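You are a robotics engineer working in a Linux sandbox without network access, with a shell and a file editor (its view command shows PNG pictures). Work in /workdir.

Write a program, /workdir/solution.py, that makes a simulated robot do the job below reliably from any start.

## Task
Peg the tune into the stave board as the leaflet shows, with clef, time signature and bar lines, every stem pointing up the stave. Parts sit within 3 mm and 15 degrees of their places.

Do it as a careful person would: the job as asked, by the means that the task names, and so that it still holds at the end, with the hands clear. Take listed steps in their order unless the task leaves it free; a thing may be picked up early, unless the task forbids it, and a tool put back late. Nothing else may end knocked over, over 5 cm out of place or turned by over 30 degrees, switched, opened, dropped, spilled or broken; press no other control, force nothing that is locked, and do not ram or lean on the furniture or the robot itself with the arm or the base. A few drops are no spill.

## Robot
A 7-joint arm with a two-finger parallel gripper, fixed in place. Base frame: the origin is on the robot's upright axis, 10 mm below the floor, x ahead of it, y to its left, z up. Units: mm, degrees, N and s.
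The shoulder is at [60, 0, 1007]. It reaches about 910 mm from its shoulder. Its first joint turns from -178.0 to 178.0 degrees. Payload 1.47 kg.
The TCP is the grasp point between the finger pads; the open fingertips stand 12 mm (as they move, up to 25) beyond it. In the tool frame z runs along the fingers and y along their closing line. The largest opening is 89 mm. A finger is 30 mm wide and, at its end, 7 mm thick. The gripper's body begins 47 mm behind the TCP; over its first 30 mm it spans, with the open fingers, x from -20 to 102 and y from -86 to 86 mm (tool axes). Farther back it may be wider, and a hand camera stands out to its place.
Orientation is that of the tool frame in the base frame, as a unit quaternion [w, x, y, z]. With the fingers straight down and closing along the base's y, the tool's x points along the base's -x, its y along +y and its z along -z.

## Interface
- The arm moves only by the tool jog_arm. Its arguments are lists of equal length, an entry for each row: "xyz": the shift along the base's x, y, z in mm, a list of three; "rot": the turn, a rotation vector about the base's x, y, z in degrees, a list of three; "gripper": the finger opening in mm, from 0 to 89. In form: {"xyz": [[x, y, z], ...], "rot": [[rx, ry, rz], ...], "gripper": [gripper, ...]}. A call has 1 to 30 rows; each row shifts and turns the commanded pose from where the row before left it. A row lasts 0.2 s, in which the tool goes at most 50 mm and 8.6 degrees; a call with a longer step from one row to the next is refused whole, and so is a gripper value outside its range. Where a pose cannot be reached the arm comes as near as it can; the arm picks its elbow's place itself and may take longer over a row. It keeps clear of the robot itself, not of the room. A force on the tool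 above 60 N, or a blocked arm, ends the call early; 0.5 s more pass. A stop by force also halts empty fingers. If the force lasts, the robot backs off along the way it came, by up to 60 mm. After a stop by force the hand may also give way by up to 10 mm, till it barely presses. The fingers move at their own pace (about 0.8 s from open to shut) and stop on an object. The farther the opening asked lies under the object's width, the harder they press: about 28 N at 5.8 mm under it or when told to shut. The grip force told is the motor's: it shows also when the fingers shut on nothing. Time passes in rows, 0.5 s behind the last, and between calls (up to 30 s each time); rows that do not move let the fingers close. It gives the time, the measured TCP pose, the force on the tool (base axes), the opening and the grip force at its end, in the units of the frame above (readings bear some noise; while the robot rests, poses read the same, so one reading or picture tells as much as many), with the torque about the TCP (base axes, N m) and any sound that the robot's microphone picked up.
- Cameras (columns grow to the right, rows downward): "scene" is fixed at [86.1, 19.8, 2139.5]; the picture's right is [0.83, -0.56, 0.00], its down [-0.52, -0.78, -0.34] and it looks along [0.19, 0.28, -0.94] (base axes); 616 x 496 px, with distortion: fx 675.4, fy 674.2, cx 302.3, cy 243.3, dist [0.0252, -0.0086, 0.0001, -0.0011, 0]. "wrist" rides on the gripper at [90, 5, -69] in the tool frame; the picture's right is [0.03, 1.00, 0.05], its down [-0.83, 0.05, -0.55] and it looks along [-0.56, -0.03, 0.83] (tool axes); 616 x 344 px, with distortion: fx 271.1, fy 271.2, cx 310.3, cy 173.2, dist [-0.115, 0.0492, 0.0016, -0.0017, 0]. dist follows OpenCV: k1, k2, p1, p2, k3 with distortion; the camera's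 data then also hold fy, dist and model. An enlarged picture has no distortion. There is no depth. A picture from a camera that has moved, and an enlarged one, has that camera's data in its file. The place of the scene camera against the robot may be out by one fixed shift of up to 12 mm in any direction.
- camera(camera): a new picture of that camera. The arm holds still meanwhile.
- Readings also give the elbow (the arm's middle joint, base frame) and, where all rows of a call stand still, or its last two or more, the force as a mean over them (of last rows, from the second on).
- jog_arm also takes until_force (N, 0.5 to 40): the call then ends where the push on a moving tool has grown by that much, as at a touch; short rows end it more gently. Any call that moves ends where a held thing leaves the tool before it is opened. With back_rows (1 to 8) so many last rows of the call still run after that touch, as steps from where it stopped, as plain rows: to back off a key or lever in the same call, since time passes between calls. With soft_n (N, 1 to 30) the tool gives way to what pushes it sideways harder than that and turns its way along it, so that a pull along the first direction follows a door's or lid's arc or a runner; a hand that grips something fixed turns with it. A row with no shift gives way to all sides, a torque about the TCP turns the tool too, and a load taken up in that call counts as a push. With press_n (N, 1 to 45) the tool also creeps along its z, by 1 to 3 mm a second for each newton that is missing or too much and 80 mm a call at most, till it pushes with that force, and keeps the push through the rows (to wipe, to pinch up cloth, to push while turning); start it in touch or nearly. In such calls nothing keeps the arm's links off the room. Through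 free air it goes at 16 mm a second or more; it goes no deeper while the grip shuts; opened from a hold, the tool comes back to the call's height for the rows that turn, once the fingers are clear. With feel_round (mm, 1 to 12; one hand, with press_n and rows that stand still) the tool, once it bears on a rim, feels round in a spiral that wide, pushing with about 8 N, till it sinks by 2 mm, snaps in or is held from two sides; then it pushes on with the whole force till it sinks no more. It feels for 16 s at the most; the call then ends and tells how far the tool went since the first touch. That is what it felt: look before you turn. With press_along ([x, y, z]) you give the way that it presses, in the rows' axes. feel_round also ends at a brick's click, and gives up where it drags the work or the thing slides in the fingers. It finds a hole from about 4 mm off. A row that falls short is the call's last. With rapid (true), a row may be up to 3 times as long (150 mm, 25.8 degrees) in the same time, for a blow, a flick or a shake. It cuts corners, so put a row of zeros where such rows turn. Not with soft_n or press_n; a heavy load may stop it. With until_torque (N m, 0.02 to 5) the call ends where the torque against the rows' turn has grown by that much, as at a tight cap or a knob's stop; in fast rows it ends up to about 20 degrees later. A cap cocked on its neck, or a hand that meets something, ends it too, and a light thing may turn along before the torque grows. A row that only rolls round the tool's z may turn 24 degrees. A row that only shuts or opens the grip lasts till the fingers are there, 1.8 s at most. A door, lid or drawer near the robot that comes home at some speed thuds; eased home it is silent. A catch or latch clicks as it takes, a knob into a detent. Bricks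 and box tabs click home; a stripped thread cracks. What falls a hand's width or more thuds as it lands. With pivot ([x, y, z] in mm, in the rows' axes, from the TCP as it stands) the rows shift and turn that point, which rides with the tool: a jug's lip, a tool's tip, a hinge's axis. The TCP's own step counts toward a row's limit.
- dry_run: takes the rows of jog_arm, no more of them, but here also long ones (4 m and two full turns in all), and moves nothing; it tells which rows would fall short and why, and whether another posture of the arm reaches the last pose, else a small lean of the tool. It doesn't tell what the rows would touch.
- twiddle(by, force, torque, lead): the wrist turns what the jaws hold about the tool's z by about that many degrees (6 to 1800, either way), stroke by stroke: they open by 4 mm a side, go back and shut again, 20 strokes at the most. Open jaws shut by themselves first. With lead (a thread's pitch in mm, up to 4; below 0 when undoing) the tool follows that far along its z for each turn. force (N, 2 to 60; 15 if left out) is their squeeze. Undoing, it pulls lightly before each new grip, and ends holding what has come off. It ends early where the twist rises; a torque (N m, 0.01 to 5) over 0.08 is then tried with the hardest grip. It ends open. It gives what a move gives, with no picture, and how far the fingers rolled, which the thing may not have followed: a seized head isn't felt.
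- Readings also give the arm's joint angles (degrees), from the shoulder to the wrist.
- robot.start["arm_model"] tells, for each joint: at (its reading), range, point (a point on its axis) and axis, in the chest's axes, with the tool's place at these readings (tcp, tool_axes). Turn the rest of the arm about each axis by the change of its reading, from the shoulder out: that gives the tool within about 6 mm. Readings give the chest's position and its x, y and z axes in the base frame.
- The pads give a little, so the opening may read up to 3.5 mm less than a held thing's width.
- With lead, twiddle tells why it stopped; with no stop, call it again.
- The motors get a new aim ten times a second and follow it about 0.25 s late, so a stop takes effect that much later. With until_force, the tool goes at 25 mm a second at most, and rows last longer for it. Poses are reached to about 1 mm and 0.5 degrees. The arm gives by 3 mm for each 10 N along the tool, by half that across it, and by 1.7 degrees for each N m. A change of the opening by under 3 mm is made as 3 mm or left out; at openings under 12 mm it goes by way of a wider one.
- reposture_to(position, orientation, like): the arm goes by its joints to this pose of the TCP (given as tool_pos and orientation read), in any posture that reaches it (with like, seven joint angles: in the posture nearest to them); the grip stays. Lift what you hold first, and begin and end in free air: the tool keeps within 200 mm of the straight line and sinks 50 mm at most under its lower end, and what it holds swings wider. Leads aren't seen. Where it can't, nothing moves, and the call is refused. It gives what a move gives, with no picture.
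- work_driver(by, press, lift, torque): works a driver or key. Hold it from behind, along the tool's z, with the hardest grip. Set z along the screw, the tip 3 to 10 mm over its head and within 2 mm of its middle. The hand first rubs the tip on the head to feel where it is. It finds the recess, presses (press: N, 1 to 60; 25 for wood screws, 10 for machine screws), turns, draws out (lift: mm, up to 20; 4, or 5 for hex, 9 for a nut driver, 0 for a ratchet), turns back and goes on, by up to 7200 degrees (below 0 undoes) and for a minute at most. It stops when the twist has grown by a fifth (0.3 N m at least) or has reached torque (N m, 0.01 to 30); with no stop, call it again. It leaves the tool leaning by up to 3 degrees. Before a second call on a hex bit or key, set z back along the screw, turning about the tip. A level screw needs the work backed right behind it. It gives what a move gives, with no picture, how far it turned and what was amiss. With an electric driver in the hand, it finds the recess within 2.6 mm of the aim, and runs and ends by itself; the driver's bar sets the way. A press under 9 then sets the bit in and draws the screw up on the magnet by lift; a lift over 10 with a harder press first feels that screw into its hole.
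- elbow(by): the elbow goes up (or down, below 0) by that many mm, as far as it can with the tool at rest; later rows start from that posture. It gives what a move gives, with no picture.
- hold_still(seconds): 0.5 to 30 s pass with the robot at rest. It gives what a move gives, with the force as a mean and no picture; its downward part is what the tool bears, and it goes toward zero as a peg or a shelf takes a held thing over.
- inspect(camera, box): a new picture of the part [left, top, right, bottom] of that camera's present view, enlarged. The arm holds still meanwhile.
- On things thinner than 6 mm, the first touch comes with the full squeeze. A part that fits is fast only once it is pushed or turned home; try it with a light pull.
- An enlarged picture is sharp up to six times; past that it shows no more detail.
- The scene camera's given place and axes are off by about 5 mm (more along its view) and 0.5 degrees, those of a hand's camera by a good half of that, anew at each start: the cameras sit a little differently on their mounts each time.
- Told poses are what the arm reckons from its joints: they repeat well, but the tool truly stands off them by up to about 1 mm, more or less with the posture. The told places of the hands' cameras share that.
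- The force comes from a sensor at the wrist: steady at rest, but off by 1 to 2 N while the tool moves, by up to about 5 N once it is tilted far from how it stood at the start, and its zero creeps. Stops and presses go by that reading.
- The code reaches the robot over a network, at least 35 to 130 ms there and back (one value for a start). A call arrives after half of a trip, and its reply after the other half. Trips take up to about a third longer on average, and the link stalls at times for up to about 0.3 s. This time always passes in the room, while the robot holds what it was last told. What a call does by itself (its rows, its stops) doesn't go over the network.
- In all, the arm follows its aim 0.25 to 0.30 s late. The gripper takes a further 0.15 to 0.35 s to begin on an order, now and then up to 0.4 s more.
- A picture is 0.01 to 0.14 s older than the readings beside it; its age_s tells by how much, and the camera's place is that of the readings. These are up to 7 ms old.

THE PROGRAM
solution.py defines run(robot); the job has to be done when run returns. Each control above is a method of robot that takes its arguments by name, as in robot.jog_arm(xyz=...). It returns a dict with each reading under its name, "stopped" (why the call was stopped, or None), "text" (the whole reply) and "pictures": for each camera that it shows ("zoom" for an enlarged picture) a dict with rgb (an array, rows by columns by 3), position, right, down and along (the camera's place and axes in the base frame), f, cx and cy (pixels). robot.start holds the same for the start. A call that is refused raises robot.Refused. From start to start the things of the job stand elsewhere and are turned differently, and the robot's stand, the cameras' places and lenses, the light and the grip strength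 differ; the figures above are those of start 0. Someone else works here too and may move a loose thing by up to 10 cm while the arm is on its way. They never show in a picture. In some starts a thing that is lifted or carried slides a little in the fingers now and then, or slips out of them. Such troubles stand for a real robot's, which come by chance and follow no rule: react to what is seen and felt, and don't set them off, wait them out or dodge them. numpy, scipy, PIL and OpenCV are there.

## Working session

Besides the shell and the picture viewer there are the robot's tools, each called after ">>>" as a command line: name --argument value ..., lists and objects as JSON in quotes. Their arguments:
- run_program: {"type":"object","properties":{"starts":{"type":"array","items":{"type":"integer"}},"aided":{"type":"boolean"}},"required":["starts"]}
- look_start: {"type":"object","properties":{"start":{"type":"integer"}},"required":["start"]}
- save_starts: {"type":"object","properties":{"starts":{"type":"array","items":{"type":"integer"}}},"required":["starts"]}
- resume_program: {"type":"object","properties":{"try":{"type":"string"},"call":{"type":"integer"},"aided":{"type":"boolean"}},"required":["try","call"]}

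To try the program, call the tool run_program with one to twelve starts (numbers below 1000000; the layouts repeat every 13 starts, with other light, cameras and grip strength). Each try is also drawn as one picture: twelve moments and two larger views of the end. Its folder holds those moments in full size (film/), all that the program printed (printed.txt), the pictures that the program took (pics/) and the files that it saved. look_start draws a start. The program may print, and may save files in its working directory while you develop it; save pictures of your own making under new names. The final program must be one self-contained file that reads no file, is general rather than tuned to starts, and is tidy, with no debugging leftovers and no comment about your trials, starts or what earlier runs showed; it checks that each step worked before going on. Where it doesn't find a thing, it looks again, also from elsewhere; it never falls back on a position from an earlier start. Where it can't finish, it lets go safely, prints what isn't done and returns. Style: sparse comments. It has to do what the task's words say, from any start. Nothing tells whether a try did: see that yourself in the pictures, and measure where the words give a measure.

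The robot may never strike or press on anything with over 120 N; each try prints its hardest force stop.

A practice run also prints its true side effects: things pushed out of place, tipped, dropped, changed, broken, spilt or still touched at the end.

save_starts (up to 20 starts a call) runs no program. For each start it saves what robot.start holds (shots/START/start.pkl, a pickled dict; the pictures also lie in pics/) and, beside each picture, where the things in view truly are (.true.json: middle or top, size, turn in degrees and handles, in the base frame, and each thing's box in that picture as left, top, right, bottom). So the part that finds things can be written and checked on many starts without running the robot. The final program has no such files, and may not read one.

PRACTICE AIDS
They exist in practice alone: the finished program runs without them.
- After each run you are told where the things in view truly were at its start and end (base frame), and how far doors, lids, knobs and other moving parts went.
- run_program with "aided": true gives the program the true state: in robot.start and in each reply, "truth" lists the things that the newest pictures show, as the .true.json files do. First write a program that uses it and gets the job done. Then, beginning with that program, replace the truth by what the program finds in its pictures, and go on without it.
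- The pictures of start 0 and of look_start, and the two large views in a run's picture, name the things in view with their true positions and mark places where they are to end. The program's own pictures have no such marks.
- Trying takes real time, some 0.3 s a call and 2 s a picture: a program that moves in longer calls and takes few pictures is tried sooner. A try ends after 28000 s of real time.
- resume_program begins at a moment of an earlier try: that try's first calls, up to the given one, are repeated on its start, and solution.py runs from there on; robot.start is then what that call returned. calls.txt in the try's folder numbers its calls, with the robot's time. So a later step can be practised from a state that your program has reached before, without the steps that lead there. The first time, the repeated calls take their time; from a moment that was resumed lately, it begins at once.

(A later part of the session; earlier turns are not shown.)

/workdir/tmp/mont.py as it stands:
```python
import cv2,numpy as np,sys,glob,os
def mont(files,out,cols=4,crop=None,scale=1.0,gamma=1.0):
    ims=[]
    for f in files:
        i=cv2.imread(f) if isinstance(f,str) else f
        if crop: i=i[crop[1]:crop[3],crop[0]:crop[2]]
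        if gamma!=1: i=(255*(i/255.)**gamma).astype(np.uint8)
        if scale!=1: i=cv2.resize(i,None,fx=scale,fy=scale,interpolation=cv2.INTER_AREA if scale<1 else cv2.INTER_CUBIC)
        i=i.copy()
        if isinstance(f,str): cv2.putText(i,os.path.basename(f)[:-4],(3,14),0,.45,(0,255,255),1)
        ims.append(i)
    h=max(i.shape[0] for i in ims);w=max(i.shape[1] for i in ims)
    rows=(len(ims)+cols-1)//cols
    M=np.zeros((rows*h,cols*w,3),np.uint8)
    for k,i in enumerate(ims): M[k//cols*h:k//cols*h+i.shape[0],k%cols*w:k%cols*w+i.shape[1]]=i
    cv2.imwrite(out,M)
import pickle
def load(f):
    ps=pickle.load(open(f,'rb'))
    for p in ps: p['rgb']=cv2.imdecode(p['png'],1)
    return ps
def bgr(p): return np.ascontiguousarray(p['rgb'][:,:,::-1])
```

>>> run_program --starts '[0,1,2,3,17,6,7,8,9,10,12]' --aided true

```text
start 0: the program ran to its end; ended at 367 s after 185 calls; force stops 0; side effects: none; picture: runs/013_start0/film.png
truly, at the start (base frame, mm): quarter note middle [118.0, 586.0, 753.0], turned -37.0 degrees; quarter note middle [-13.0, 672.0, 739.0], turned 10.0 degrees; quarter note middle [283.0, 369.0, 747.0], turned -5.0 degrees; quarter note middle [146.0, 491.0, 747.0], turned 11.0 degrees; half note middle [547.0, 294.0, 747.0], turned 134.0 degrees; half note middle [214.0, 430.0, 742.0], turned 158.0 degrees; quarter note middle [245.0, 564.0, 752.0], turned -165.0 degrees; quarter note middle [292.0, 523.0, 748.0], turned -101.0 degrees; quarter note middle [704.0, 202.0, 739.0], turned -108.0 degrees; quarter note middle [623.0, 146.0, 752.0], turned 123.0 degrees; whole note middle [53.0, 555.0, 742.0], turned -101.0 degrees; treble clef middle [658.0, 322.0, 752.0], turned -42.0 degrees; time signature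 middle [135.0, 791.0, 741.0], turned -28.0 degrees; bar line middle [201.0, 728.0, 753.0], turned 138.0 degrees; bar line middle [227.0, 704.0, 753.0], turned 139.0 degrees; bar line middle [697.0, 287.0, 753.0], turned 138.0 degrees
truly, at the end (base frame, mm): quarter note middle [118.0, 586.0, 753.0], turned -37.0 degrees; quarter note middle [-13.0, 672.0, 739.0], turned 10.0 degrees; quarter note middle [283.0, 369.0, 747.0], turned -5.0 degrees; quarter note middle [146.0, 491.0, 747.0], turned 11.0 degrees; half note middle [547.0, 294.0, 747.0], turned 134.0 degrees; half note middle [214.0, 430.0, 742.0], turned 158.0 degrees; quarter note middle [245.0, 564.0, 752.0], turned -165.0 degrees; quarter note middle [292.0, 523.0, 748.0], turned -101.0 degrees; quarter note middle [704.0, 202.0, 739.0], turned -108.0 degrees; quarter note middle [623.0, 146.0, 752.0], turned 123.0 degrees; whole note middle [570.0, 384.0, 767.0], turned -110.0 degrees; treble clef middle [658.0, 322.0, 752.0], turned -42.0 degrees; time signature middle [135.0, 791.0, 741.0], turned -28.0 degrees; bar line middle [201.0, 728.0, 753.0], turned 138.0 degrees; bar line middle [227.0, 704.0, 753.0], turned 139.0 degrees; bar line middle [697.0, 287.0, 753.0], turned 138.0 degrees
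TypeError('_see() takes 5 positional arguments but 6 were given')

start 1: the program ran to its end; ended at 441 s after 186 calls; force stops 0; side effects: none; picture: runs/013_start1/film.png
truly, at the start (base frame, mm): quarter note middle [221.0, 678.0, 740.0], turned -149.0 degrees; quarter note middle [247.0, 252.0, 741.0], turned 3.0 degrees; quarter note middle [47.0, 489.0, 744.0], turned -178.0 degrees; quarter note middle [482.0, 220.0, 740.0], turned -59.0 degrees; half note middle [448.0, 16.0, 732.0], turned 31.0 degrees; half note middle [144.0, 417.0, 745.0], turned -42.0 degrees; quarter note middle [325.0, 206.0, 745.0], turned 10.0 degrees; quarter note middle [384.0, 130.0, 744.0], turned -7.0 degrees; quarter note middle [386.0, 77.0, 732.0], turned -71.0 degrees; quarter note middle [538.0, -28.0, 740.0], turned 99.0 degrees; whole note middle [140.0, 655.0, 735.0], turned 122.0 degrees; treble clef middle [625.0, 153.0, 745.0], turned 130.0 degrees; time signature middle [160.0, 550.0, 743.0], turned -160.0 degrees; bar line middle [226.0, 604.0, 746.0], turned 131.0 degrees; bar line middle [249.0, 577.0, 746.0], turned 131.0 degrees; bar line middle [659.0, 114.0, 746.0], turned 131.0 degrees
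truly, at the end (base frame, mm): quarter note middle [221.0, 678.0, 740.0], turned -149.0 degrees; quarter note middle [47.0, 489.0, 744.0], turned -178.0 degrees; quarter note middle [482.0, 220.0, 740.0], turned -59.0 degrees; half note middle [448.0, 16.0, 732.0], turned 31.0 degrees; half note middle [144.0, 417.0, 745.0], turned -42.0 degrees; quarter note middle [325.0, 206.0, 745.0], turned 10.0 degrees; quarter note middle [384.0, 130.0, 744.0], turned -7.0 degrees; quarter note middle [386.0, 77.0, 732.0], turned -71.0 degrees; quarter note middle [538.0, -28.0, 740.0], turned 99.0 degrees; whole note middle [565.0, 214.0, 753.0], turned -50.0 degrees; treble clef middle [625.0, 153.0, 745.0], turned 130.0 degrees; time signature middle [160.0, 550.0, 743.0], turned -160.0 degrees; bar line middle [226.0, 604.0, 746.0], turned 131.0 degrees; bar line middle [249.0, 577.0, 746.0], turned 131.0 degrees; bar line middle [659.0, 114.0, 746.0], turned 131.0 degrees; stave board middle [444.0, 385.0, 741.0], turned -49.0 degrees
TypeError('_see() takes 5 positional arguments but 6 were given')

start 2: the program ran to its end; ended at 465 s after 182 calls; force stops 0; side effects: none; picture: runs/013_start2/film.png
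truly, at the start (base frame, mm): quarter note middle [236.0, 603.0, 738.0], turned -41.0 degrees; quarter note middle [403.0, 181.0, 738.0], turned -62.0 degrees; quarter note middle [121.0, 507.0, 742.0], turned -157.0 degrees; quarter note middle [456.0, 39.0, 729.0], turned -28.0 degrees; half note middle [826.0, 92.0, 730.0], turned 135.0 degrees; half note middle [184.0, 426.0, 738.0], turned -3.0 degrees; quarter note middle [344.0, 416.0, 743.0], turned 153.0 degrees; quarter note middle [765.0, 4.0, 729.0], turned 174.0 degrees; quarter note middle [533.0, 159.0, 743.0], turned 109.0 degrees; quarter note middle [589.0, -25.0, 743.0], turned 4.0 degrees; whole note middle [122.0, 546.0, 742.0], turned -121.0 degrees; treble clef middle [702.0, 117.0, 743.0], turned 128.0 degrees; time signature middle [380.0, 670.0, 741.0], turned -77.0 degrees; bar line middle [316.0, 609.0, 744.0], turned 128.0 degrees; bar line middle [339.0, 580.0, 744.0], turned 128.0 degrees; bar line middle [736.0, 74.0, 744.0], turned -14.0 degrees
truly, at the end (base frame, mm): quarter note middle [236.0, 603.0, 738.0], turned -41.0 degrees; quarter note middle [403.0, 181.0, 738.0], turned -62.0 degrees; quarter note middle [121.0, 507.0, 742.0], turned -157.0 degrees; quarter note middle [456.0, 39.0, 729.0], turned -28.0 degrees; half note middle [826.0, 92.0, 730.0], turned 135.0 degrees; half note middle [184.0, 426.0, 738.0], turned -3.0 degrees; quarter note middle [344.0, 416.0, 743.0], turned 153.0 degrees; quarter note middle [765.0, 4.0, 729.0], turned 174.0 degrees; quarter note middle [533.0, 159.0, 743.0], turned 109.0 degrees; quarter note middle [589.0, -25.0, 743.0], turned 4.0 degrees; whole note middle [643.0, 183.0, 752.0], turned 129.0 degrees; treble clef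 middle [702.0, 117.0, 743.0], turned 128.0 degrees; time signature middle [380.0, 670.0, 741.0], turned -77.0 degrees; bar line middle [316.0, 609.0, 744.0], turned 128.0 degrees; bar line middle [339.0, 580.0, 744.0], turned 128.0 degrees; bar line middle [736.0, 74.0, 744.0], turned -14.0 degrees
TypeError('_see() takes 5 positional arguments but 6 were given')

start 3: the program ran to its end; ended at 503 s after 193 calls; force stops 0; side effects: none; picture: runs/013_start3/film.png
truly, at the start (base frame, mm): quarter note middle [322.0, 389.0, 742.0], turned 23.0 degrees; quarter note middle [468.0, 461.0, 736.0], turned -35.0 degrees; quarter note middle [312.0, 47.0, 736.0], turned 111.0 degrees; quarter note middle [316.0, 173.0, 737.0], turned -8.0 degrees; half note middle [606.0, -293.0, 745.0], turned 131.0 degrees; half note middle [365.0, 417.0, 745.0], turned -126.0 degrees; quarter note middle [324.0, -24.0, 744.0], turned -32.0 degrees; quarter note middle [304.0, -142.0, 736.0], turned 65.0 degrees; quarter note middle [473.0, -154.0, 745.0], turned -99.0 degrees; quarter note middle [551.0, -362.0, 736.0], turned -12.0 degrees; whole note middle [457.0, 372.0, 748.0], turned 154.0 degrees; treble clef middle [439.0, -333.0, 743.0], turned 171.0 degrees; time signature middle [614.0, 403.0, 746.0], turned 86.0 degrees; bar line middle [532.0, 334.0, 750.0], turned 91.0 degrees; bar line middle [533.0, 300.0, 750.0], turned 91.0 degrees; bar line middle [555.0, -317.0, 750.0], turned -42.0 degrees
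truly, at the end (base frame, mm): quarter note middle [322.0, 389.0, 742.0], turned 23.0 degrees; quarter note middle [468.0, 461.0, 736.0], turned -35.0 degrees; quarter note middle [312.0, 47.0, 736.0], turned 111.0 degrees; quarter note middle [316.0, 173.0, 737.0], turned -8.0 degrees; half note middle [606.0, -293.0, 745.0], turned 131.0 degrees; half note middle [365.0, 417.0, 745.0], turned -126.0 degrees; quarter note middle [324.0, -24.0, 744.0], turned -32.0 degrees; quarter note middle [304.0, -142.0, 736.0], turned 65.0 degrees; quarter note middle [473.0, -154.0, 745.0], turned -99.0 degrees; quarter note middle [551.0, -362.0, 736.0], turned -12.0 degrees; whole note middle [540.0, -176.0, 758.0], turned 111.0 degrees; treble clef middle [439.0, -333.0, 743.0], turned 171.0 degrees; time signature middle [614.0, 403.0, 746.0], turned 86.0 degrees; bar line middle [532.0, 334.0, 750.0], turned 91.0 degrees; bar line middle [533.0, 300.0, 750.0], turned 91.0 degrees; bar line middle [555.0, -317.0, 750.0], turned -42.0 degrees
TypeError('_see() takes 5 positional arguments but 6 were given')

start 17: the program ran to its end; ended at 471 s after 188 calls; force stops 0; side effects: none; picture: runs/013_start17/film.png
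truly, at the start (base frame, mm): quarter note middle [159.0, 520.0, 734.0], turned -144.0 degrees; quarter note middle [133.0, 623.0, 730.0], turned 76.0 degrees; quarter note middle [314.0, 524.0, 735.0], turned 124.0 degrees; quarter note middle [320.0, 411.0, 737.0], turned -46.0 degrees; half note middle [769.0, 110.0, 721.0], turned -179.0 degrees; half note middle [295.0, 816.0, 730.0], turned -168.0 degrees; quarter note middle [384.0, 257.0, 718.0], turned 71.0 degrees; quarter note middle [496.0, 54.0, 721.0], turned 45.0 degrees; quarter note middle [514.0, 272.0, 730.0], turned 120.0 degrees; quarter note middle [634.0, 69.0, 730.0], turned -125.0 degrees; whole note middle [447.0, 195.0, 733.0], turned 64.0 degrees; treble clef middle [702.0, 200.0, 734.0], turned -51.0 degrees; time signature middle [380.0, 762.0, 732.0], turned -95.0 degrees; bar line middle [308.0, 697.0, 735.0], turned 128.0 degrees; bar line middle [331.0, 668.0, 735.0], turned 128.0 degrees; bar line middle [736.0, 157.0, 735.0], turned 97.0 degrees
truly, at the end (base frame, mm): quarter note middle [159.0, 520.0, 734.0], turned -144.0 degrees; quarter note middle [133.0, 623.0, 730.0], turned 76.0 degrees; quarter note middle [314.0, 524.0, 735.0], turned 124.0 degrees; quarter note middle [320.0, 411.0, 737.0], turned -46.0 degrees; half note middle [769.0, 110.0, 721.0], turned -179.0 degrees; half note middle [295.0, 816.0, 730.0], turned -168.0 degrees; quarter note middle [384.0, 257.0, 718.0], turned 71.0 degrees; quarter note middle [496.0, 54.0, 721.0], turned 45.0 degrees; quarter note middle [514.0, 272.0, 730.0], turned 120.0 degrees; quarter note middle [634.0, 69.0, 730.0], turned -125.0 degrees; whole note middle [642.0, 267.0, 743.0], turned 129.0 degrees; treble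 clef middle [702.0, 200.0, 734.0], turned -51.0 degrees; time signature middle [380.0, 762.0, 732.0], turned -95.0 degrees; bar line middle [308.0, 697.0, 735.0], turned 128.0 degrees; bar line middle [331.0, 668.0, 735.0], turned 128.0 degrees; bar line middle [736.0, 157.0, 735.0], turned 97.0 degrees
TypeError('_see() takes 5 positional arguments but 6 were given')

start 6: the program ran to its end; ended at 523 s after 211 calls; force stops 0; side effects: none; picture: runs/013_start6/film.png
truly, at the start (base frame, mm): quarter note middle [480.0, 379.0, 730.0], turned -25.0 degrees; quarter note middle [299.0, 41.0, 721.0], turned 86.0 degrees; quarter note middle [342.0, 229.0, 730.0], turned -106.0 degrees; quarter note middle [312.0, -34.0, 724.0], turned -82.0 degrees; half note middle [401.0, -230.0, 735.0], turned 108.0 degrees; half note middle [460.0, 442.0, 721.0], turned -70.0 degrees; quarter note middle [269.0, -299.0, 734.0], turned 151.0 degrees; quarter note middle [282.0, -122.0, 714.0], turned 59.0 degrees; quarter note middle [434.0, -135.0, 723.0], turned -88.0 degrees; quarter note middle [357.0, -338.0, 735.0], turned -11.0 degrees; whole note middle [457.0, 209.0, 733.0], turned -45.0 degrees; treble clef middle [497.0, -306.0, 734.0], turned 84.0 degrees; time signature middle [361.0, 403.0, 723.0], turned -53.0 degrees; bar line middle [561.0, 318.0, 735.0], turned 84.0 degrees; bar line middle [557.0, 282.0, 735.0], turned -96.0 degrees; bar line middle [486.0, -374.0, 735.0], turned -123.0 degrees
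truly, at the end (base frame, mm): quarter note middle [480.0, 379.0, 730.0], turned -25.0 degrees; quarter note middle [299.0, 41.0, 721.0], turned 86.0 degrees; quarter note middle [342.0, 229.0, 730.0], turned -106.0 degrees; quarter note middle [312.0, -34.0, 724.0], turned -82.0 degrees; half note middle [401.0, -230.0, 735.0], turned 108.0 degrees; half note middle [460.0, 442.0, 721.0], turned -70.0 degrees; quarter note middle [269.0, -299.0, 734.0], turned 151.0 degrees; quarter note middle [282.0, -122.0, 714.0], turned 59.0 degrees; quarter note middle [434.0, -135.0, 723.0], turned -88.0 degrees; quarter note middle [357.0, -338.0, 735.0], turned -11.0 degrees; whole note middle [501.0, -217.0, 743.0], turned -82.0 degrees; treble clef middle [497.0, -306.0, 734.0], turned 84.0 degrees; time signature middle [361.0, 403.0, 723.0], turned -53.0 degrees; bar line middle [561.0, 318.0, 735.0], turned 84.0 degrees; bar line middle [557.0, 282.0, 735.0], turned -96.0 degrees; bar line middle [486.0, -374.0, 735.0], turned -123.0 degrees
TypeError('_see() takes 5 positional arguments but 6 were given')

start 7: the program ran to its end; ended at 345 s after 174 calls; force stops 0; side effects: none; picture: runs/013_start7/film.png
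truly, at the start (base frame, mm): quarter note middle [218.0, 797.0, 720.0], turned 5.0 degrees; quarter note middle [283.0, 573.0, 731.0], turned -64.0 degrees; quarter note middle [109.0, 539.0, 722.0], turned -64.0 degrees; quarter note middle [297.0, 535.0, 731.0], turned -13.0 degrees; half note middle [631.0, 116.0, 722.0], turned -140.0 degrees; half note middle [281.0, 352.0, 731.0], turned -7.0 degrees; quarter note middle [534.0, 37.0, 722.0], turned 108.0 degrees; quarter note middle [208.0, 420.0, 727.0], turned 25.0 degrees; quarter note middle [435.0, 211.0, 731.0], turned 160.0 degrees; quarter note middle [476.0, 120.0, 723.0], turned 25.0 degrees; whole note middle [159.0, 760.0, 726.0], turned 150.0 degrees; treble clef middle [639.0, 272.0, 735.0], turned 132.0 degrees; time signature middle [105.0, 712.0, 729.0], turned 132.0 degrees; bar line middle [244.0, 714.0, 736.0], turned 132.0 degrees; bar line middle [267.0, 688.0, 736.0], turned 132.0 degrees; bar line middle [673.0, 233.0, 736.0], turned -18.0 degrees
truly, at the end (base frame, mm): quarter note middle [218.0, 797.0, 720.0], turned 5.0 degrees; quarter note middle [283.0, 573.0, 731.0], turned -64.0 degrees; quarter note middle [109.0, 539.0, 722.0], turned -64.0 degrees; quarter note middle [297.0, 535.0, 731.0], turned -13.0 degrees; half note middle [631.0, 116.0, 722.0], turned -140.0 degrees; half note middle [281.0, 352.0, 731.0], turned -7.0 degrees; quarter note middle [534.0, 37.0, 722.0], turned 108.0 degrees; quarter note middle [208.0, 420.0, 727.0], turned 25.0 degrees; quarter note middle [435.0, 211.0, 731.0], turned 160.0 degrees; quarter note middle [476.0, 120.0, 723.0], turned 25.0 degrees; whole note middle [583.0, 335.0, 748.0], turned 165.0 degrees; treble clef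 middle [639.0, 272.0, 735.0], turned 132.0 degrees; time signature middle [105.0, 712.0, 729.0], turned 132.0 degrees; bar line middle [244.0, 714.0, 736.0], turned 132.0 degrees; bar line middle [267.0, 688.0, 736.0], turned 132.0 degrees; bar line middle [673.0, 233.0, 736.0], turned -18.0 degrees
TypeError('_see() takes 5 positional arguments but 6 were given')

start 8: the program did not end by itself; ended at 101 s after 65 calls; force stops 0; side effects: none; picture: runs/013_start8/film.png
truly, at the start (base frame, mm): quarter note middle [80.0, 546.0, 739.0], turned -147.0 degrees; quarter note middle [297.0, 417.0, 733.0], turned -26.0 degrees; quarter note middle [283.0, 333.0, 744.0], turned -42.0 degrees; quarter note middle [329.0, 193.0, 731.0], turned 56.0 degrees; half note middle [637.0, 64.0, 731.0], turned 153.0 degrees; half note middle [243.0, 677.0, 739.0], turned 157.0 degrees; quarter note middle [145.0, 315.0, 730.0], turned 109.0 degrees; quarter note middle [485.0, 224.0, 733.0], turned -52.0 degrees; quarter note middle [394.0, 149.0, 734.0], turned 19.0 degrees; quarter note middle [545.0, 154.0, 744.0], turned 103.0 degrees; whole note middle [116.0, 375.0, 734.0], turned 69.0 degrees; treble clef middle [642.0, 205.0, 743.0], turned 138.0 degrees; time signature middle [145.0, 702.0, 733.0], turned -79.0 degrees; bar line middle [190.0, 605.0, 744.0], turned 138.0 degrees; bar line middle [217.0, 582.0, 744.0], turned 138.0 degrees; bar line middle [681.0, 170.0, 744.0], turned 138.0 degrees
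truly, at the end (base frame, mm): quarter note middle [80.0, 546.0, 739.0], turned -147.0 degrees; quarter note middle [297.0, 417.0, 733.0], turned -26.0 degrees; quarter note middle [283.0, 333.0, 744.0], turned -42.0 degrees; half note middle [637.0, 64.0, 731.0], turned 153.0 degrees; half note middle [243.0, 677.0, 739.0], turned 157.0 degrees; quarter note middle [485.0, 224.0, 733.0], turned -52.0 degrees; quarter note middle [394.0, 149.0, 734.0], turned 19.0 degrees; quarter note middle [545.0, 154.0, 744.0], turned 103.0 degrees; treble clef middle [642.0, 205.0, 743.0], turned 138.0 degrees; time signature middle [145.0, 702.0, 733.0], turned -79.0 degrees; bar line middle [190.0, 605.0, 744.0], turned 138.0 degrees; bar line middle [217.0, 582.0, 744.0], turned 138.0 degrees; bar line middle [681.0, 170.0, 744.0], turned 138.0 degrees; stave tune work board middle [390.0, 365.0, 732.0], turned -42.0 degrees; stave board middle [434.0, 414.0, 740.0], turned -42.0 degrees; stave tune leaflet middle [548.0, 637.0, 854.0], turned -41.0 degrees

start 9: the program ran to its end; ended at 425 s after 206 calls; force stops 0; side effects: none; picture: runs/013_start9/film.png
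truly, at the start (base frame, mm): quarter note middle [-18.0, 517.0, 736.0], turned 39.0 degrees; quarter note middle [-18.0, 615.0, 730.0], turned 3.0 degrees; quarter note middle [233.0, 242.0, 730.0], turned 156.0 degrees; quarter note middle [75.0, 396.0, 733.0], turned 36.0 degrees; half note middle [439.0, 234.0, 742.0], turned 142.0 degrees; half note middle [122.0, 510.0, 739.0], turned -38.0 degrees; quarter note middle [145.0, 328.0, 731.0], turned 60.0 degrees; quarter note middle [428.0, 57.0, 724.0], turned 121.0 degrees; quarter note middle [571.0, 74.0, 733.0], turned -13.0 degrees; quarter note middle [327.0, 131.0, 730.0], turned 145.0 degrees; whole note middle [11.0, 546.0, 742.0], turned 44.0 degrees; treble clef middle [586.0, 213.0, 743.0], turned 138.0 degrees; time signature middle [75.0, 684.0, 733.0], turned 77.0 degrees; bar line middle [149.0, 606.0, 744.0], turned 138.0 degrees; bar line middle [174.0, 583.0, 744.0], turned 138.0 degrees; bar line middle [627.0, 156.0, 742.0], turned 140.0 degrees
truly, at the end (base frame, mm): quarter note middle [-25.0, 520.0, 729.0], turned 89.0 degrees; quarter note middle [-18.0, 615.0, 730.0], turned 3.0 degrees; quarter note middle [233.0, 242.0, 730.0], turned 156.0 degrees; quarter note middle [75.0, 396.0, 733.0], turned 36.0 degrees; half note middle [439.0, 234.0, 742.0], turned 142.0 degrees; half note middle [122.0, 510.0, 739.0], turned -38.0 degrees; quarter note middle [145.0, 328.0, 731.0], turned 60.0 degrees; quarter note middle [428.0, 57.0, 724.0], turned 121.0 degrees; quarter note middle [571.0, 74.0, 733.0], turned -13.0 degrees; quarter note middle [327.0, 131.0, 730.0], turned 145.0 degrees; whole note middle [534.0, 275.0, 755.0], turned 55.0 degrees; treble clef middle [586.0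, 213.0, 743.0], turned 138.0 degrees; time signature middle [75.0, 684.0, 733.0], turned 77.0 degrees; bar line middle [149.0, 606.0, 744.0], turned 138.0 degrees; bar line middle [174.0, 583.0, 744.0], turned 138.0 degrees; bar line middle [627.0, 156.0, 742.0], turned 140.0 degrees
TypeError('_see() takes 5 positional arguments but 6 were given')

start 10: the program ran to its end; ended at 536 s after 237 calls; force stops 0; side effects: none; picture: runs/013_start10/film.png
truly, at the start (base frame, mm): quarter note middle [8.0, 521.0, 731.0], turned 73.0 degrees; quarter note middle [-31.0, 592.0, 740.0], turned -55.0 degrees; quarter note middle [236.0, 345.0, 743.0], turned -134.0 degrees; quarter note middle [93.0, 642.0, 743.0], turned 167.0 degrees; half note middle [502.0, 108.0, 731.0], turned -50.0 degrees; quarter note middle [271.0, 289.0, 731.0], turned 61.0 degrees; quarter note middle [412.0, 171.0, 731.0], turned 173.0 degrees; quarter note middle [566.0, 131.0, 739.0], turned 108.0 degrees; quarter note middle [680.0, 200.0, 731.0], turned -147.0 degrees; whole note middle [323.0, 275.0, 734.0], turned -38.0 degrees; treble clef middle [602.0, 305.0, 743.0], turned 138.0 degrees; time signature middle [58.0, 713.0, 733.0], turned 166.0 degrees; bar line middle [160.0, 696.0, 744.0], turned 138.0 degrees; bar line middle [186.0, 674.0, 744.0], turned 138.0 degrees; bar line middle [625.0, 277.0, 743.0], turned 141.0 degrees; stave tune work board middle [355.0, 462.0, 732.0], turned -42.0 degrees
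truly, at the end (base frame, mm): quarter note middle [8.0, 521.0, 731.0], turned 73.0 degrees; quarter note middle [-31.0, 592.0, 740.0], turned -55.0 degrees; quarter note middle [236.0, 345.0, 743.0], turned -134.0 degrees; quarter note middle [93.0, 642.0, 743.0], turned 167.0 degrees; half note middle [502.0, 108.0, 731.0], turned -50.0 degrees; half note middle [167.0, 592.0, 743.0], turned 22.0 degrees; quarter note middle [271.0, 289.0, 731.0], turned 61.0 degrees; quarter note middle [412.0, 171.0, 731.0], turned 173.0 degrees; quarter note middle [566.0, 131.0, 739.0], turned 108.0 degrees; quarter note middle [680.0, 200.0, 731.0], turned -147.0 degrees; whole note middle [512.0, 356.0, 756.0], turned -97.0 degrees; treble clef middle [602.0, 305.0, 743.0], turned 138.0 degrees; time signature middle [58.0, 713.0, 733.0], turned 166.0 degrees; bar line middle [160.0, 696.0, 744.0], turned 138.0 degrees; bar line middle [186.0, 674.0, 744.0], turned 138.0 degrees; bar line middle [625.0, 277.0, 743.0], turned 141.0 degrees
TypeError('_see() takes 5 positional arguments but 6 were given')

start 12: the program did not end by itself; ended at 136 s after 77 calls; force stops 0; side effects: none; picture: runs/013_start12/film.png
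truly, at the start (base frame, mm): quarter note middle [299.0, 701.0, 736.0], turned -131.0 degrees; quarter note middle [126.0, 461.0, 736.0], turned 136.0 degrees; quarter note middle [282.0, 450.0, 741.0], turned 102.0 degrees; quarter note middle [347.0, 328.0, 742.0], turned -44.0 degrees; half note middle [518.0, 268.0, 736.0], turned -52.0 degrees; half note middle [174.0, 767.0, 731.0], turned 156.0 degrees; quarter note middle [380.0, 222.0, 736.0], turned -17.0 degrees; quarter note middle [246.0, 353.0, 741.0], turned -5.0 degrees; quarter note middle [656.0, 26.0, 727.0], turned 162.0 degrees; quarter note middle [820.0, 190.0, 731.0], turned -56.0 degrees; whole note middle [302.0, 294.0, 740.0], turned -83.0 degrees; treble clef middle [669.0, 222.0, 741.0], turned 136.0 degrees; time signature middle [69.0, 554.0, 740.0], turned -152.0 degrees; bar line middle [236.0, 650.0, 740.0], turned 134.0 degrees; bar line middle [246.0, 631.0, 742.0], turned 136.0 degrees; bar line middle [708.0, 184.0, 742.0], turned 106.0 degrees
truly, at the end (base frame, mm): quarter note middle [299.0, 701.0, 736.0], turned -131.0 degrees; quarter note middle [126.0, 461.0, 736.0], turned 136.0 degrees; quarter note middle [282.0, 450.0, 741.0], turned 102.0 degrees; quarter note middle [347.0, 328.0, 742.0], turned -44.0 degrees; half note middle [518.0, 268.0, 736.0], turned -52.0 degrees; half note middle [174.0, 767.0, 731.0], turned 156.0 degrees; quarter note middle [380.0, 222.0, 736.0], turned -17.0 degrees; quarter note middle [246.0, 353.0, 741.0], turned -5.0 degrees; quarter note middle [656.0, 26.0, 727.0], turned 162.0 degrees; quarter note middle [820.0, 190.0, 731.0], turned -56.0 degrees; whole note middle [302.0, 294.0, 740.0], turned -83.0 degrees; treble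 clef middle [669.0, 222.0, 741.0], turned 136.0 degrees; time signature middle [69.0, 554.0, 740.0], turned -152.0 degrees; bar line middle [236.0, 650.0, 740.0], turned 134.0 degrees; bar line middle [246.0, 631.0, 742.0], turned 136.0 degrees; bar line middle [708.0, 184.0, 742.0], turned 106.0 degrees
```

```bash
cd /workdir; for s in 8 12; do ls -la runs/013_start$s; cat runs/013_start$s/printed.txt; tail -5 runs/013_start$s/log.txt; tail -3 runs/013_start$s/calls.txt; done; grep -h END runs/013_*/log.txt; free -m; nproc; cat /sys/fs/cgroup/memory.events /sys/fs/cgroup/memory.peak 2>/dev/null; dmesg 2>/dev/null | tail -5
```

```text
total 1436
drwxr-xr-x  4 agent agent    4096 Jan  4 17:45 .
drwxr-xr-x 35 agent agent    4096 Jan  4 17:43 ..
-rw-r--r--  1 agent agent    1163 Jan  1  1970 calls.txt
drwxr-xr-x  2 agent agent    4096 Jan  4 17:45 film
-rw-r--r--  1 agent agent 1342321 Jan  1  1970 film.png
-rw-r--r--  1 agent agent     446 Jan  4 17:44 log.txt
drwxr-xr-x  2 agent agent    4096 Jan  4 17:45 pics
-rw-r--r--  1 agent agent       0 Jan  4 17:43 printed.txt
-rw-r--r--  1 agent agent   98898 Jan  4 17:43 solution.py
fine [434.3  414.34 749.39] -41.6 0.9496 [-0.8  -2.96  7.66] 47.7
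tune q3 q3 q3 q4 h5 h4 q3 q5 q4 q4 w3
   #32 jog_ 62.7  [-379.84  -54.9   227.61] F [-0.1 -0.1  0.5] gap 88.9 0.0 [89, 60, -5, 23, 176, -76, -138] ['out of reach, approached as far as the arm can: row 12 (row 12: the arm is stretched; short by 11.0 mm and 1.0 degrees)'] 
   #34 repo 68.5  [-379.8   -55.4   227.41] F [-0.4 -0.3  0.3] gap 88.9 0.0 [86, 16, 1, 103, -12, 40, 49]  
63 97.3 s inspect
64 100.4 s jog_arm
65 100.5 s inspect
total 1400
drwxr-xr-x  4 agent agent    4096 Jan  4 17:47 .
drwxr-xr-x 35 agent agent    4096 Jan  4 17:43 ..
-rw-r--r--  1 agent agent    1394 Jan  1  1970 calls.txt
drwxr-xr-x  2 agent agent    4096 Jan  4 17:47 film
-rw-r--r--  1 agent agent 1302559 Jan  1  1970 film.png
-rw-r--r--  1 agent agent     550 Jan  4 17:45 log.txt
drwxr-xr-x  2 agent agent    4096 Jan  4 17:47 pics
-rw-r--r--  1 agent agent       0 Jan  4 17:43 printed.txt
-rw-r--r--  1 agent agent   98898 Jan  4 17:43 solution.py
tune q3 q3 q3 q4 h5 h4 q3 q5 q4 q4 w3
   #58 jog_ 94.1  [-396.74  -86.19  111.79] F [-1.  -0.1 -0.3] gap 89.0 0.0 [-69, -40, 155, 88, -16, 46, 58] ["out of reach, approached as far as the arm can: row 6 (row 6: the arm would meet the robot's body; short by 15.0 mm and 6.0 degrees)"] 
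   #60 repo 99.9  [-395.89  -86.06  169.19] F [-0.6 -0.3 -0.1] gap 89.0 0.0 [93, 34, -1, 84, -32, 57, 64]  
 exam #65 [-359  -20   -4] ba-0.17 -> None 4s
 exam #71 [-320  -20   -4] --1.00 -> None 4s
75 131.1 s inspect
76 135.8 s jog_arm
77 135.9 s inspect
END calls 185 pics 84 t 366.5 cpu 98 real 587
END calls 186 pics 81 t 440.8 cpu 81 real 611
END calls 237 pics 111 t 535.6 cpu 164 real 770
END calls 188 pics 87 t 470.9 cpu 98 real 669
END calls 182 pics 84 t 464.9 cpu 91 real 658
END calls 193 pics 87 t 503.3 cpu 98 real 701
END calls 211 pics 90 t 523.1 cpu 92 real 719
END calls 174 pics 81 t 345.1 cpu 80 real 532
END calls 206 pics 90 t 425.3 cpu 103 real 638
               total        used        free      shared  buff/cache   available
Mem:            3984         341        3373          13         494        3643
Swap:              0           0           0
2
```

```bash
cd /workdir && cat tmp/ed.py; cat tmp/t_state.py; cat tmp/dev.py; for s in 0 1 2 3 17 6 7 9 10; do echo == $s; grep -E 'exam|searched' runs/013_start$s/log.txt | grep -vE ' ok [0-9]+s' | cut -c1-170; done
```

```text
def sub(path, old, new):
    path='/workdir/'+path; s=open(path).read(); assert s.count(old)==1,(path,old,s.count(old)); open(path,'w').write(s.replace(old,new))
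def between(path, a, b, new):
    path='/workdir/'+path; s=open(path).read(); assert s.count(a)==1,(path,a,s.count(a)); i=s.index(a); j=s.index(b,i+1) if b else len(s); open(path,'w').write(s[:i]+new+s[j:])
exec(open('/workdir/tmp/dev.py').read())
exec(open('/workdir/exp/rec.py').read())
class Fake:
    def __init__(s): s.start=pickle.load(open('shots/0/start.pkl','rb'))
def mkjob(run,n,st=None):
    E=pickle.load(open(f'runs/{run}/extra.pkl','rb')); S=[s for s in E['states'] if s[0]<=n][-1]
    f=Fake(); st=int(run.split('start')[1])
    for c in (st,st%13,st%13+13):
        if os.path.exists(f'shots/{c}/start.pkl'): f.start=pickle.load(open(f'shots/{c}/start.pkl','rb')); break
    j=Job(f); b=j.bench; _,b.arm.world,b.arm.mount,b.scale,parts,slots=S
    j.slots=[Slot(i,k,p) for i,(k,p) in enumerate(slots)]; j.stock=Stock(b,[k for k,p in slots])
    for k,pose,mv in parts: p=Part(j.stock.shapes[k],pose); p.moves=mv; j.stock.parts.append(p)
    j.grips={k:Grips(s) for k,s in j.stock.shapes.items()}
    return j
if __name__=='__main__' and len(sys.argv)>2:
    j=mkjob(sys.argv[1],int(sys.argv[2])); out=[]
    for i in range(int(sys.argv[3]) if len(sys.argv)>3 else 45):
        p,t=j.choose()
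        if not p: break
        out.append('%s%d %s %.1f'%(p.shape.kind[0],p.moves,'B' if t.into_board else 'S' if t.seated else 'L',t.merit)); p.pose=t.target; p.moves+=1
    print(sys.argv[1],len(j.open_slots),len(out),' | '.join(out))
import sys,pickle,os,json,time,glob; sys.path.insert(0,'/workdir/tmp')
from mont import mont,load,bgr
exec(''.join(open(f).read() for f in sorted(glob.glob('/workdir/src/*.py'))))
np.set_printoptions(suppress=True, precision=2, linewidth=170)
def mkview(p,world=None,mount=None):
    world=p['world'] if world is None else world; mount=p['mount'] if mount is None else mount
    if p['cam']!='wrist': return View(p,world)
    view=View(p,world,mount)
    for box in hand_boxes(p['gap'])[:8]:
        outline=view.project(apply(inverse(world)@p['tool'],box_corners([box+[[-0.8],[0.8]]])))
        cv2.fillConvexPoly(view.clear,cv2.convexHull(outline.clip(-2e4,2e4).astype(np.int32)),0)
    return view
def draw(view,items,gamma=.6,crop=None,k=1):
    im=(255*(view.rgb[...,::-1]/255)**gamma).astype(np.uint8).copy()
    im[cv2.morphologyEx(view.clear,cv2.MORPH_GRADIENT,np.ones((2,2),np.uint8))>0]=(255,100,0)
    im=cv2.resize(im,None,fx=k,fy=k,interpolation=cv2.INTER_CUBIC)
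    for (shape,pose),col in zip(items,[(0,255,0),(0,0,255),(255,0,255)]*9):
        i,w=visible_edges(shape,pose,view,Furniture(shape.scale))
        for u in view.project(apply(pose,shape.points[i])): cv2.circle(im,tuple(np.round(((u+.5)*k-.5)*16).astype(int)),12,col,-1,cv2.LINE_AA,4)
    if crop:
        shape,pose=items[0]; u=view.project(apply(pose,shape.vertices))*k; c=(u.min(0)+u.max(0))/2
        im=cv2.getRectSubPix(im,(crop,crop),tuple(map(float,c)))
    return im
KIND={'quarter note':'quarter','half note':'half','whole note':'whole','treble clef':'clef','time signature':'time','bar line':'bar'}
def recal(ps):
    c=[p for p in ps if p['tag'] in('calib',) or p['tag'][0]=='part']; w,s,m=ps[-1]['world'],ps[-1]['scale'],ps[-1]['mount']
    vs=[mkview(p,w,m) for p in c]; sg=[find_dots(v,s,6) for v in vs]
    k=[i for i in range(len(vs)) if len(sg[i][0])>12]
    return adjust_board([vs[i] for i in k],[sg[i] for i in k],w,s,np.eye(4),True)
def compare(shape,pose,world,t):
    P=world@pose; c=apply(P,(shape.vertices.min(0)+shape.vertices.max(0))/2)
    return c-t['centre'],angle_between(P[:3,2],Z)-t['tilt'],wrap(heading(P[:3,0])-t['yaw'],360 if shape.kind in('quarter','half') else 180)
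== 0
 exam #66 [-351  -19   -4] ba-0.16 -> None 4s
searched () {} missing {} t 338.2
== 1
 exam #63 [-346  -19   -4] ba-0.12 -> None 4s
searched () {} missing {} t 400.2
== 2
 exam #63 [-360  -20   -4] ba-0.16 -> None 4s
searched () {} missing {} t 430.5
== 3
 exam #64 [-342  -19   -4] --1.00 -> None 4s
 exam #70 [-305  -19   -4] ba+0.23 -> ba(-305,-19,0) t1 y0 u163 !!T:ba [ 2.  -0.7 -1.1] dt-1 15s
 exam #82 [291 -19  -4] --1.00 -> None 4s
 exam #88 [342 -19  -4] ba+0.07 -> ba(347,-11,1) t1 y47 u19 !!T:ba [ 1.  -1.9 -1.2] dt-1 4s
 exam #132 [310  28 -12] ha+0.10 -> ha(311,26,-10) t91 y-55 u-180 !!T:ha [ 1.2 -1.8 -0.6] dt-1 2s
searched () {} missing {} t 469.6
== 17
 exam #64 [-365  -20   -4] ba-0.13 -> None 4s
 exam #156 [362 -64 -12] --1.00 -> None 2s
searched () {} missing {} t 440.0
== 6
 exam #67 [-361  -20   -4] ba-0.13 -> None 14s
 exam #162 [312 -80 -12] --1.00 -> None 2s
 exam #186 [366 -68 -12] --1.00 -> None 2s
 exam #192 [362  22 -12] --1.00 -> None 2s
searched () {} missing {} t 494.0
== 7
 exam #63 [-340  -19   -4] ba-0.16 -> None 4s
searched () {} missing {} t 318.1
== 9
 exam #70 [-338  -19   -4] ba-0.16 -> None 4s
 exam #182 [288 -76 -12] --1.00 -> None 2s
searched () {} missing {} t 388.6
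== 10
 exam #62 [-339  -19   -4] --1.00 -> None 4s
 exam #68 [-302  -19   -4] --1.00 -> None 15s
 exam #156 [294 -76 -12] --1.00 -> None 3s
 exam #176 [330  22 -12] --1.00 -> None 3s
 exam #182 [294 -76 -12] --1.00 --1.00 -> None 8s
 exam #188 [330  22 -12] --1.00 --1.00 -> None 8s
 exam #194 [-288  -64  -12] --1.00 --1.00 -> None 8s
 exam #200 [244 -68 -12] ba-0.16 ba-0.16 -> None 8s
 exam #206 [340 -70 -12] --1.00 --1.00 -> None 8s
 exam #212 [-230  -92  -12] --1.00 --1.00 -> None 8s
 exam #218 [-410  -76  -12] --1.00 --1.00 -> None 8s
 exam #224 [-248  -66  -12] --1.00 ba-0.16 -> None 8s
searched () {} missing {'bar': 1} t 503.4
```

```bash
cd /workdir && cat runs/013_start10/log.txt | head -14 | cut -c1-200; cat tmp/show.py; cat tmp/mont.py
```

```text
fine [399.2  509.53 749.48] -41.6 0.9294 [ 3.64 -1.34 -4.5 ] 49.5
tune q3 q3 q3 q4 h5 h4 q3 q5 q4 q4 w3
 exam #62 [-339  -19   -4] --1.00 -> None 4s
 exam #68 [-302  -19   -4] --1.00 -> None 15s
 exam #74 [-268  -19   -4] ba+0.22 -> ba(-268,-18,-0) t0 y0 u63 ok 4s
 exam #80 [288 -19  -4] cl+0.22 -> cl(287,-19,-1) t0 y-180 u165 ok 4s
 exam #86 [339 -19  -4] ba+0.08 -> ba(323,-25,-2) t1 y3 u27 ok 4s
 exam #92 [412 -68 -12] qu+0.18 -> qu(414,-65,-19) t90 y-20 u-180 ok 5s
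 exam #99 [-390 -224  -12] qu+0.15 -> qu(-393,-224,-20) t91 y-103 u149 ok 4s
 exam #105 [-390  -74  -12] ti+0.22 -> ti(-389,-74,-11) t1 y-152 u-171 ok 5s
 exam #111 [-308 -234  -12] qu+0.17 -> qu(-311,-235,-19) t90 y-158 u-180 ok 3s
 exam #117 [ 358 -170  -12] qu+0.15 -> qu(358,-167,-10) t91 y-121 u-179 ok 3s
 exam #124 [ -16 -216  -12] qu+0.15 -> qu(-16,-213,-10) t90 y177 u166 ok 3s
 exam #130 [-246  -82  -12] ha+0.16 -> ha(-245,-84,-11) t180 y153 u-89 ok 4s
exec(open('/workdir/tmp/dev.py').read())
ims=[]; cache={}
for a in sys.argv[1:]:
    run,ns=a.split(':')
    ps=cache.setdefault(run,None) or pickle.load(open(f'runs/{run}/pics.pkl','rb'))
    for n in map(int,ns.split(',')):
        i=max(k for k,p in enumerate(ps) if p['n']<=n); p=ps[i]; p['rgb']=cv2.imdecode(p['png'],1)
        fit=next((q['fit'] for q in ps[i:i+3] if 'fit' in q),None)
        v=mkview(p); im=draw(v,[(Shape(fit[0],p['scale']),fit[1])] if fit else [])
        cv2.putText(im,str(p['n']),(5,20),0,.7,(0,255,255),2); ims.append(im)
    del ps
mont(ims,'tmp/m1.png',3,scale=.8 if len(ims)>3 else 1)
import cv2,numpy as np,sys,glob,os
def mont(files,out,cols=4,crop=None,scale=1.0,gamma=1.0):
    ims=[]
    for f in files:
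        i=cv2.imread(f) if isinstance(f,str) else f
        if crop: i=i[crop[1]:crop[3],crop[0]:crop[2]]
        if gamma!=1: i=(255*(i/255.)**gamma).astype(np.uint8)
        if scale!=1: i=cv2.resize(i,None,fx=scale,fy=scale,interpolation=cv2.INTER_AREA if scale<1 else cv2.INTER_CUBIC)
        i=i.copy()
        if isinstance(f,str): cv2.putText(i,os.path.basename(f)[:-4],(3,14),0,.45,(0,255,255),1)
        ims.append(i)
    h=max(i.shape[0] for i in ims);w=max(i.shape[1] for i in ims)
    rows=(len(ims)+cols-1)//cols
    M=np.zeros((rows*h,cols*w,3),np.uint8)
    for k,i in enumerate(ims): M[k//cols*h:k//cols*h+i.shape[0],k%cols*w:k%cols*w+i.shape[1]]=i
    cv2.imwrite(out,M)
import pickle
def load(f):
    ps=pickle.load(open(f,'rb'))
    for p in ps: p['rgb']=cv2.imdecode(p['png'],1)
    return ps
def bgr(p): return np.ascontiguousarray(p['rgb'][:,:,::-1])
```

```bash
cd /workdir && python3 tmp/show.py 013_start10:64,66,68,70,72,74,82,84,86
```

```text
(no output)
```

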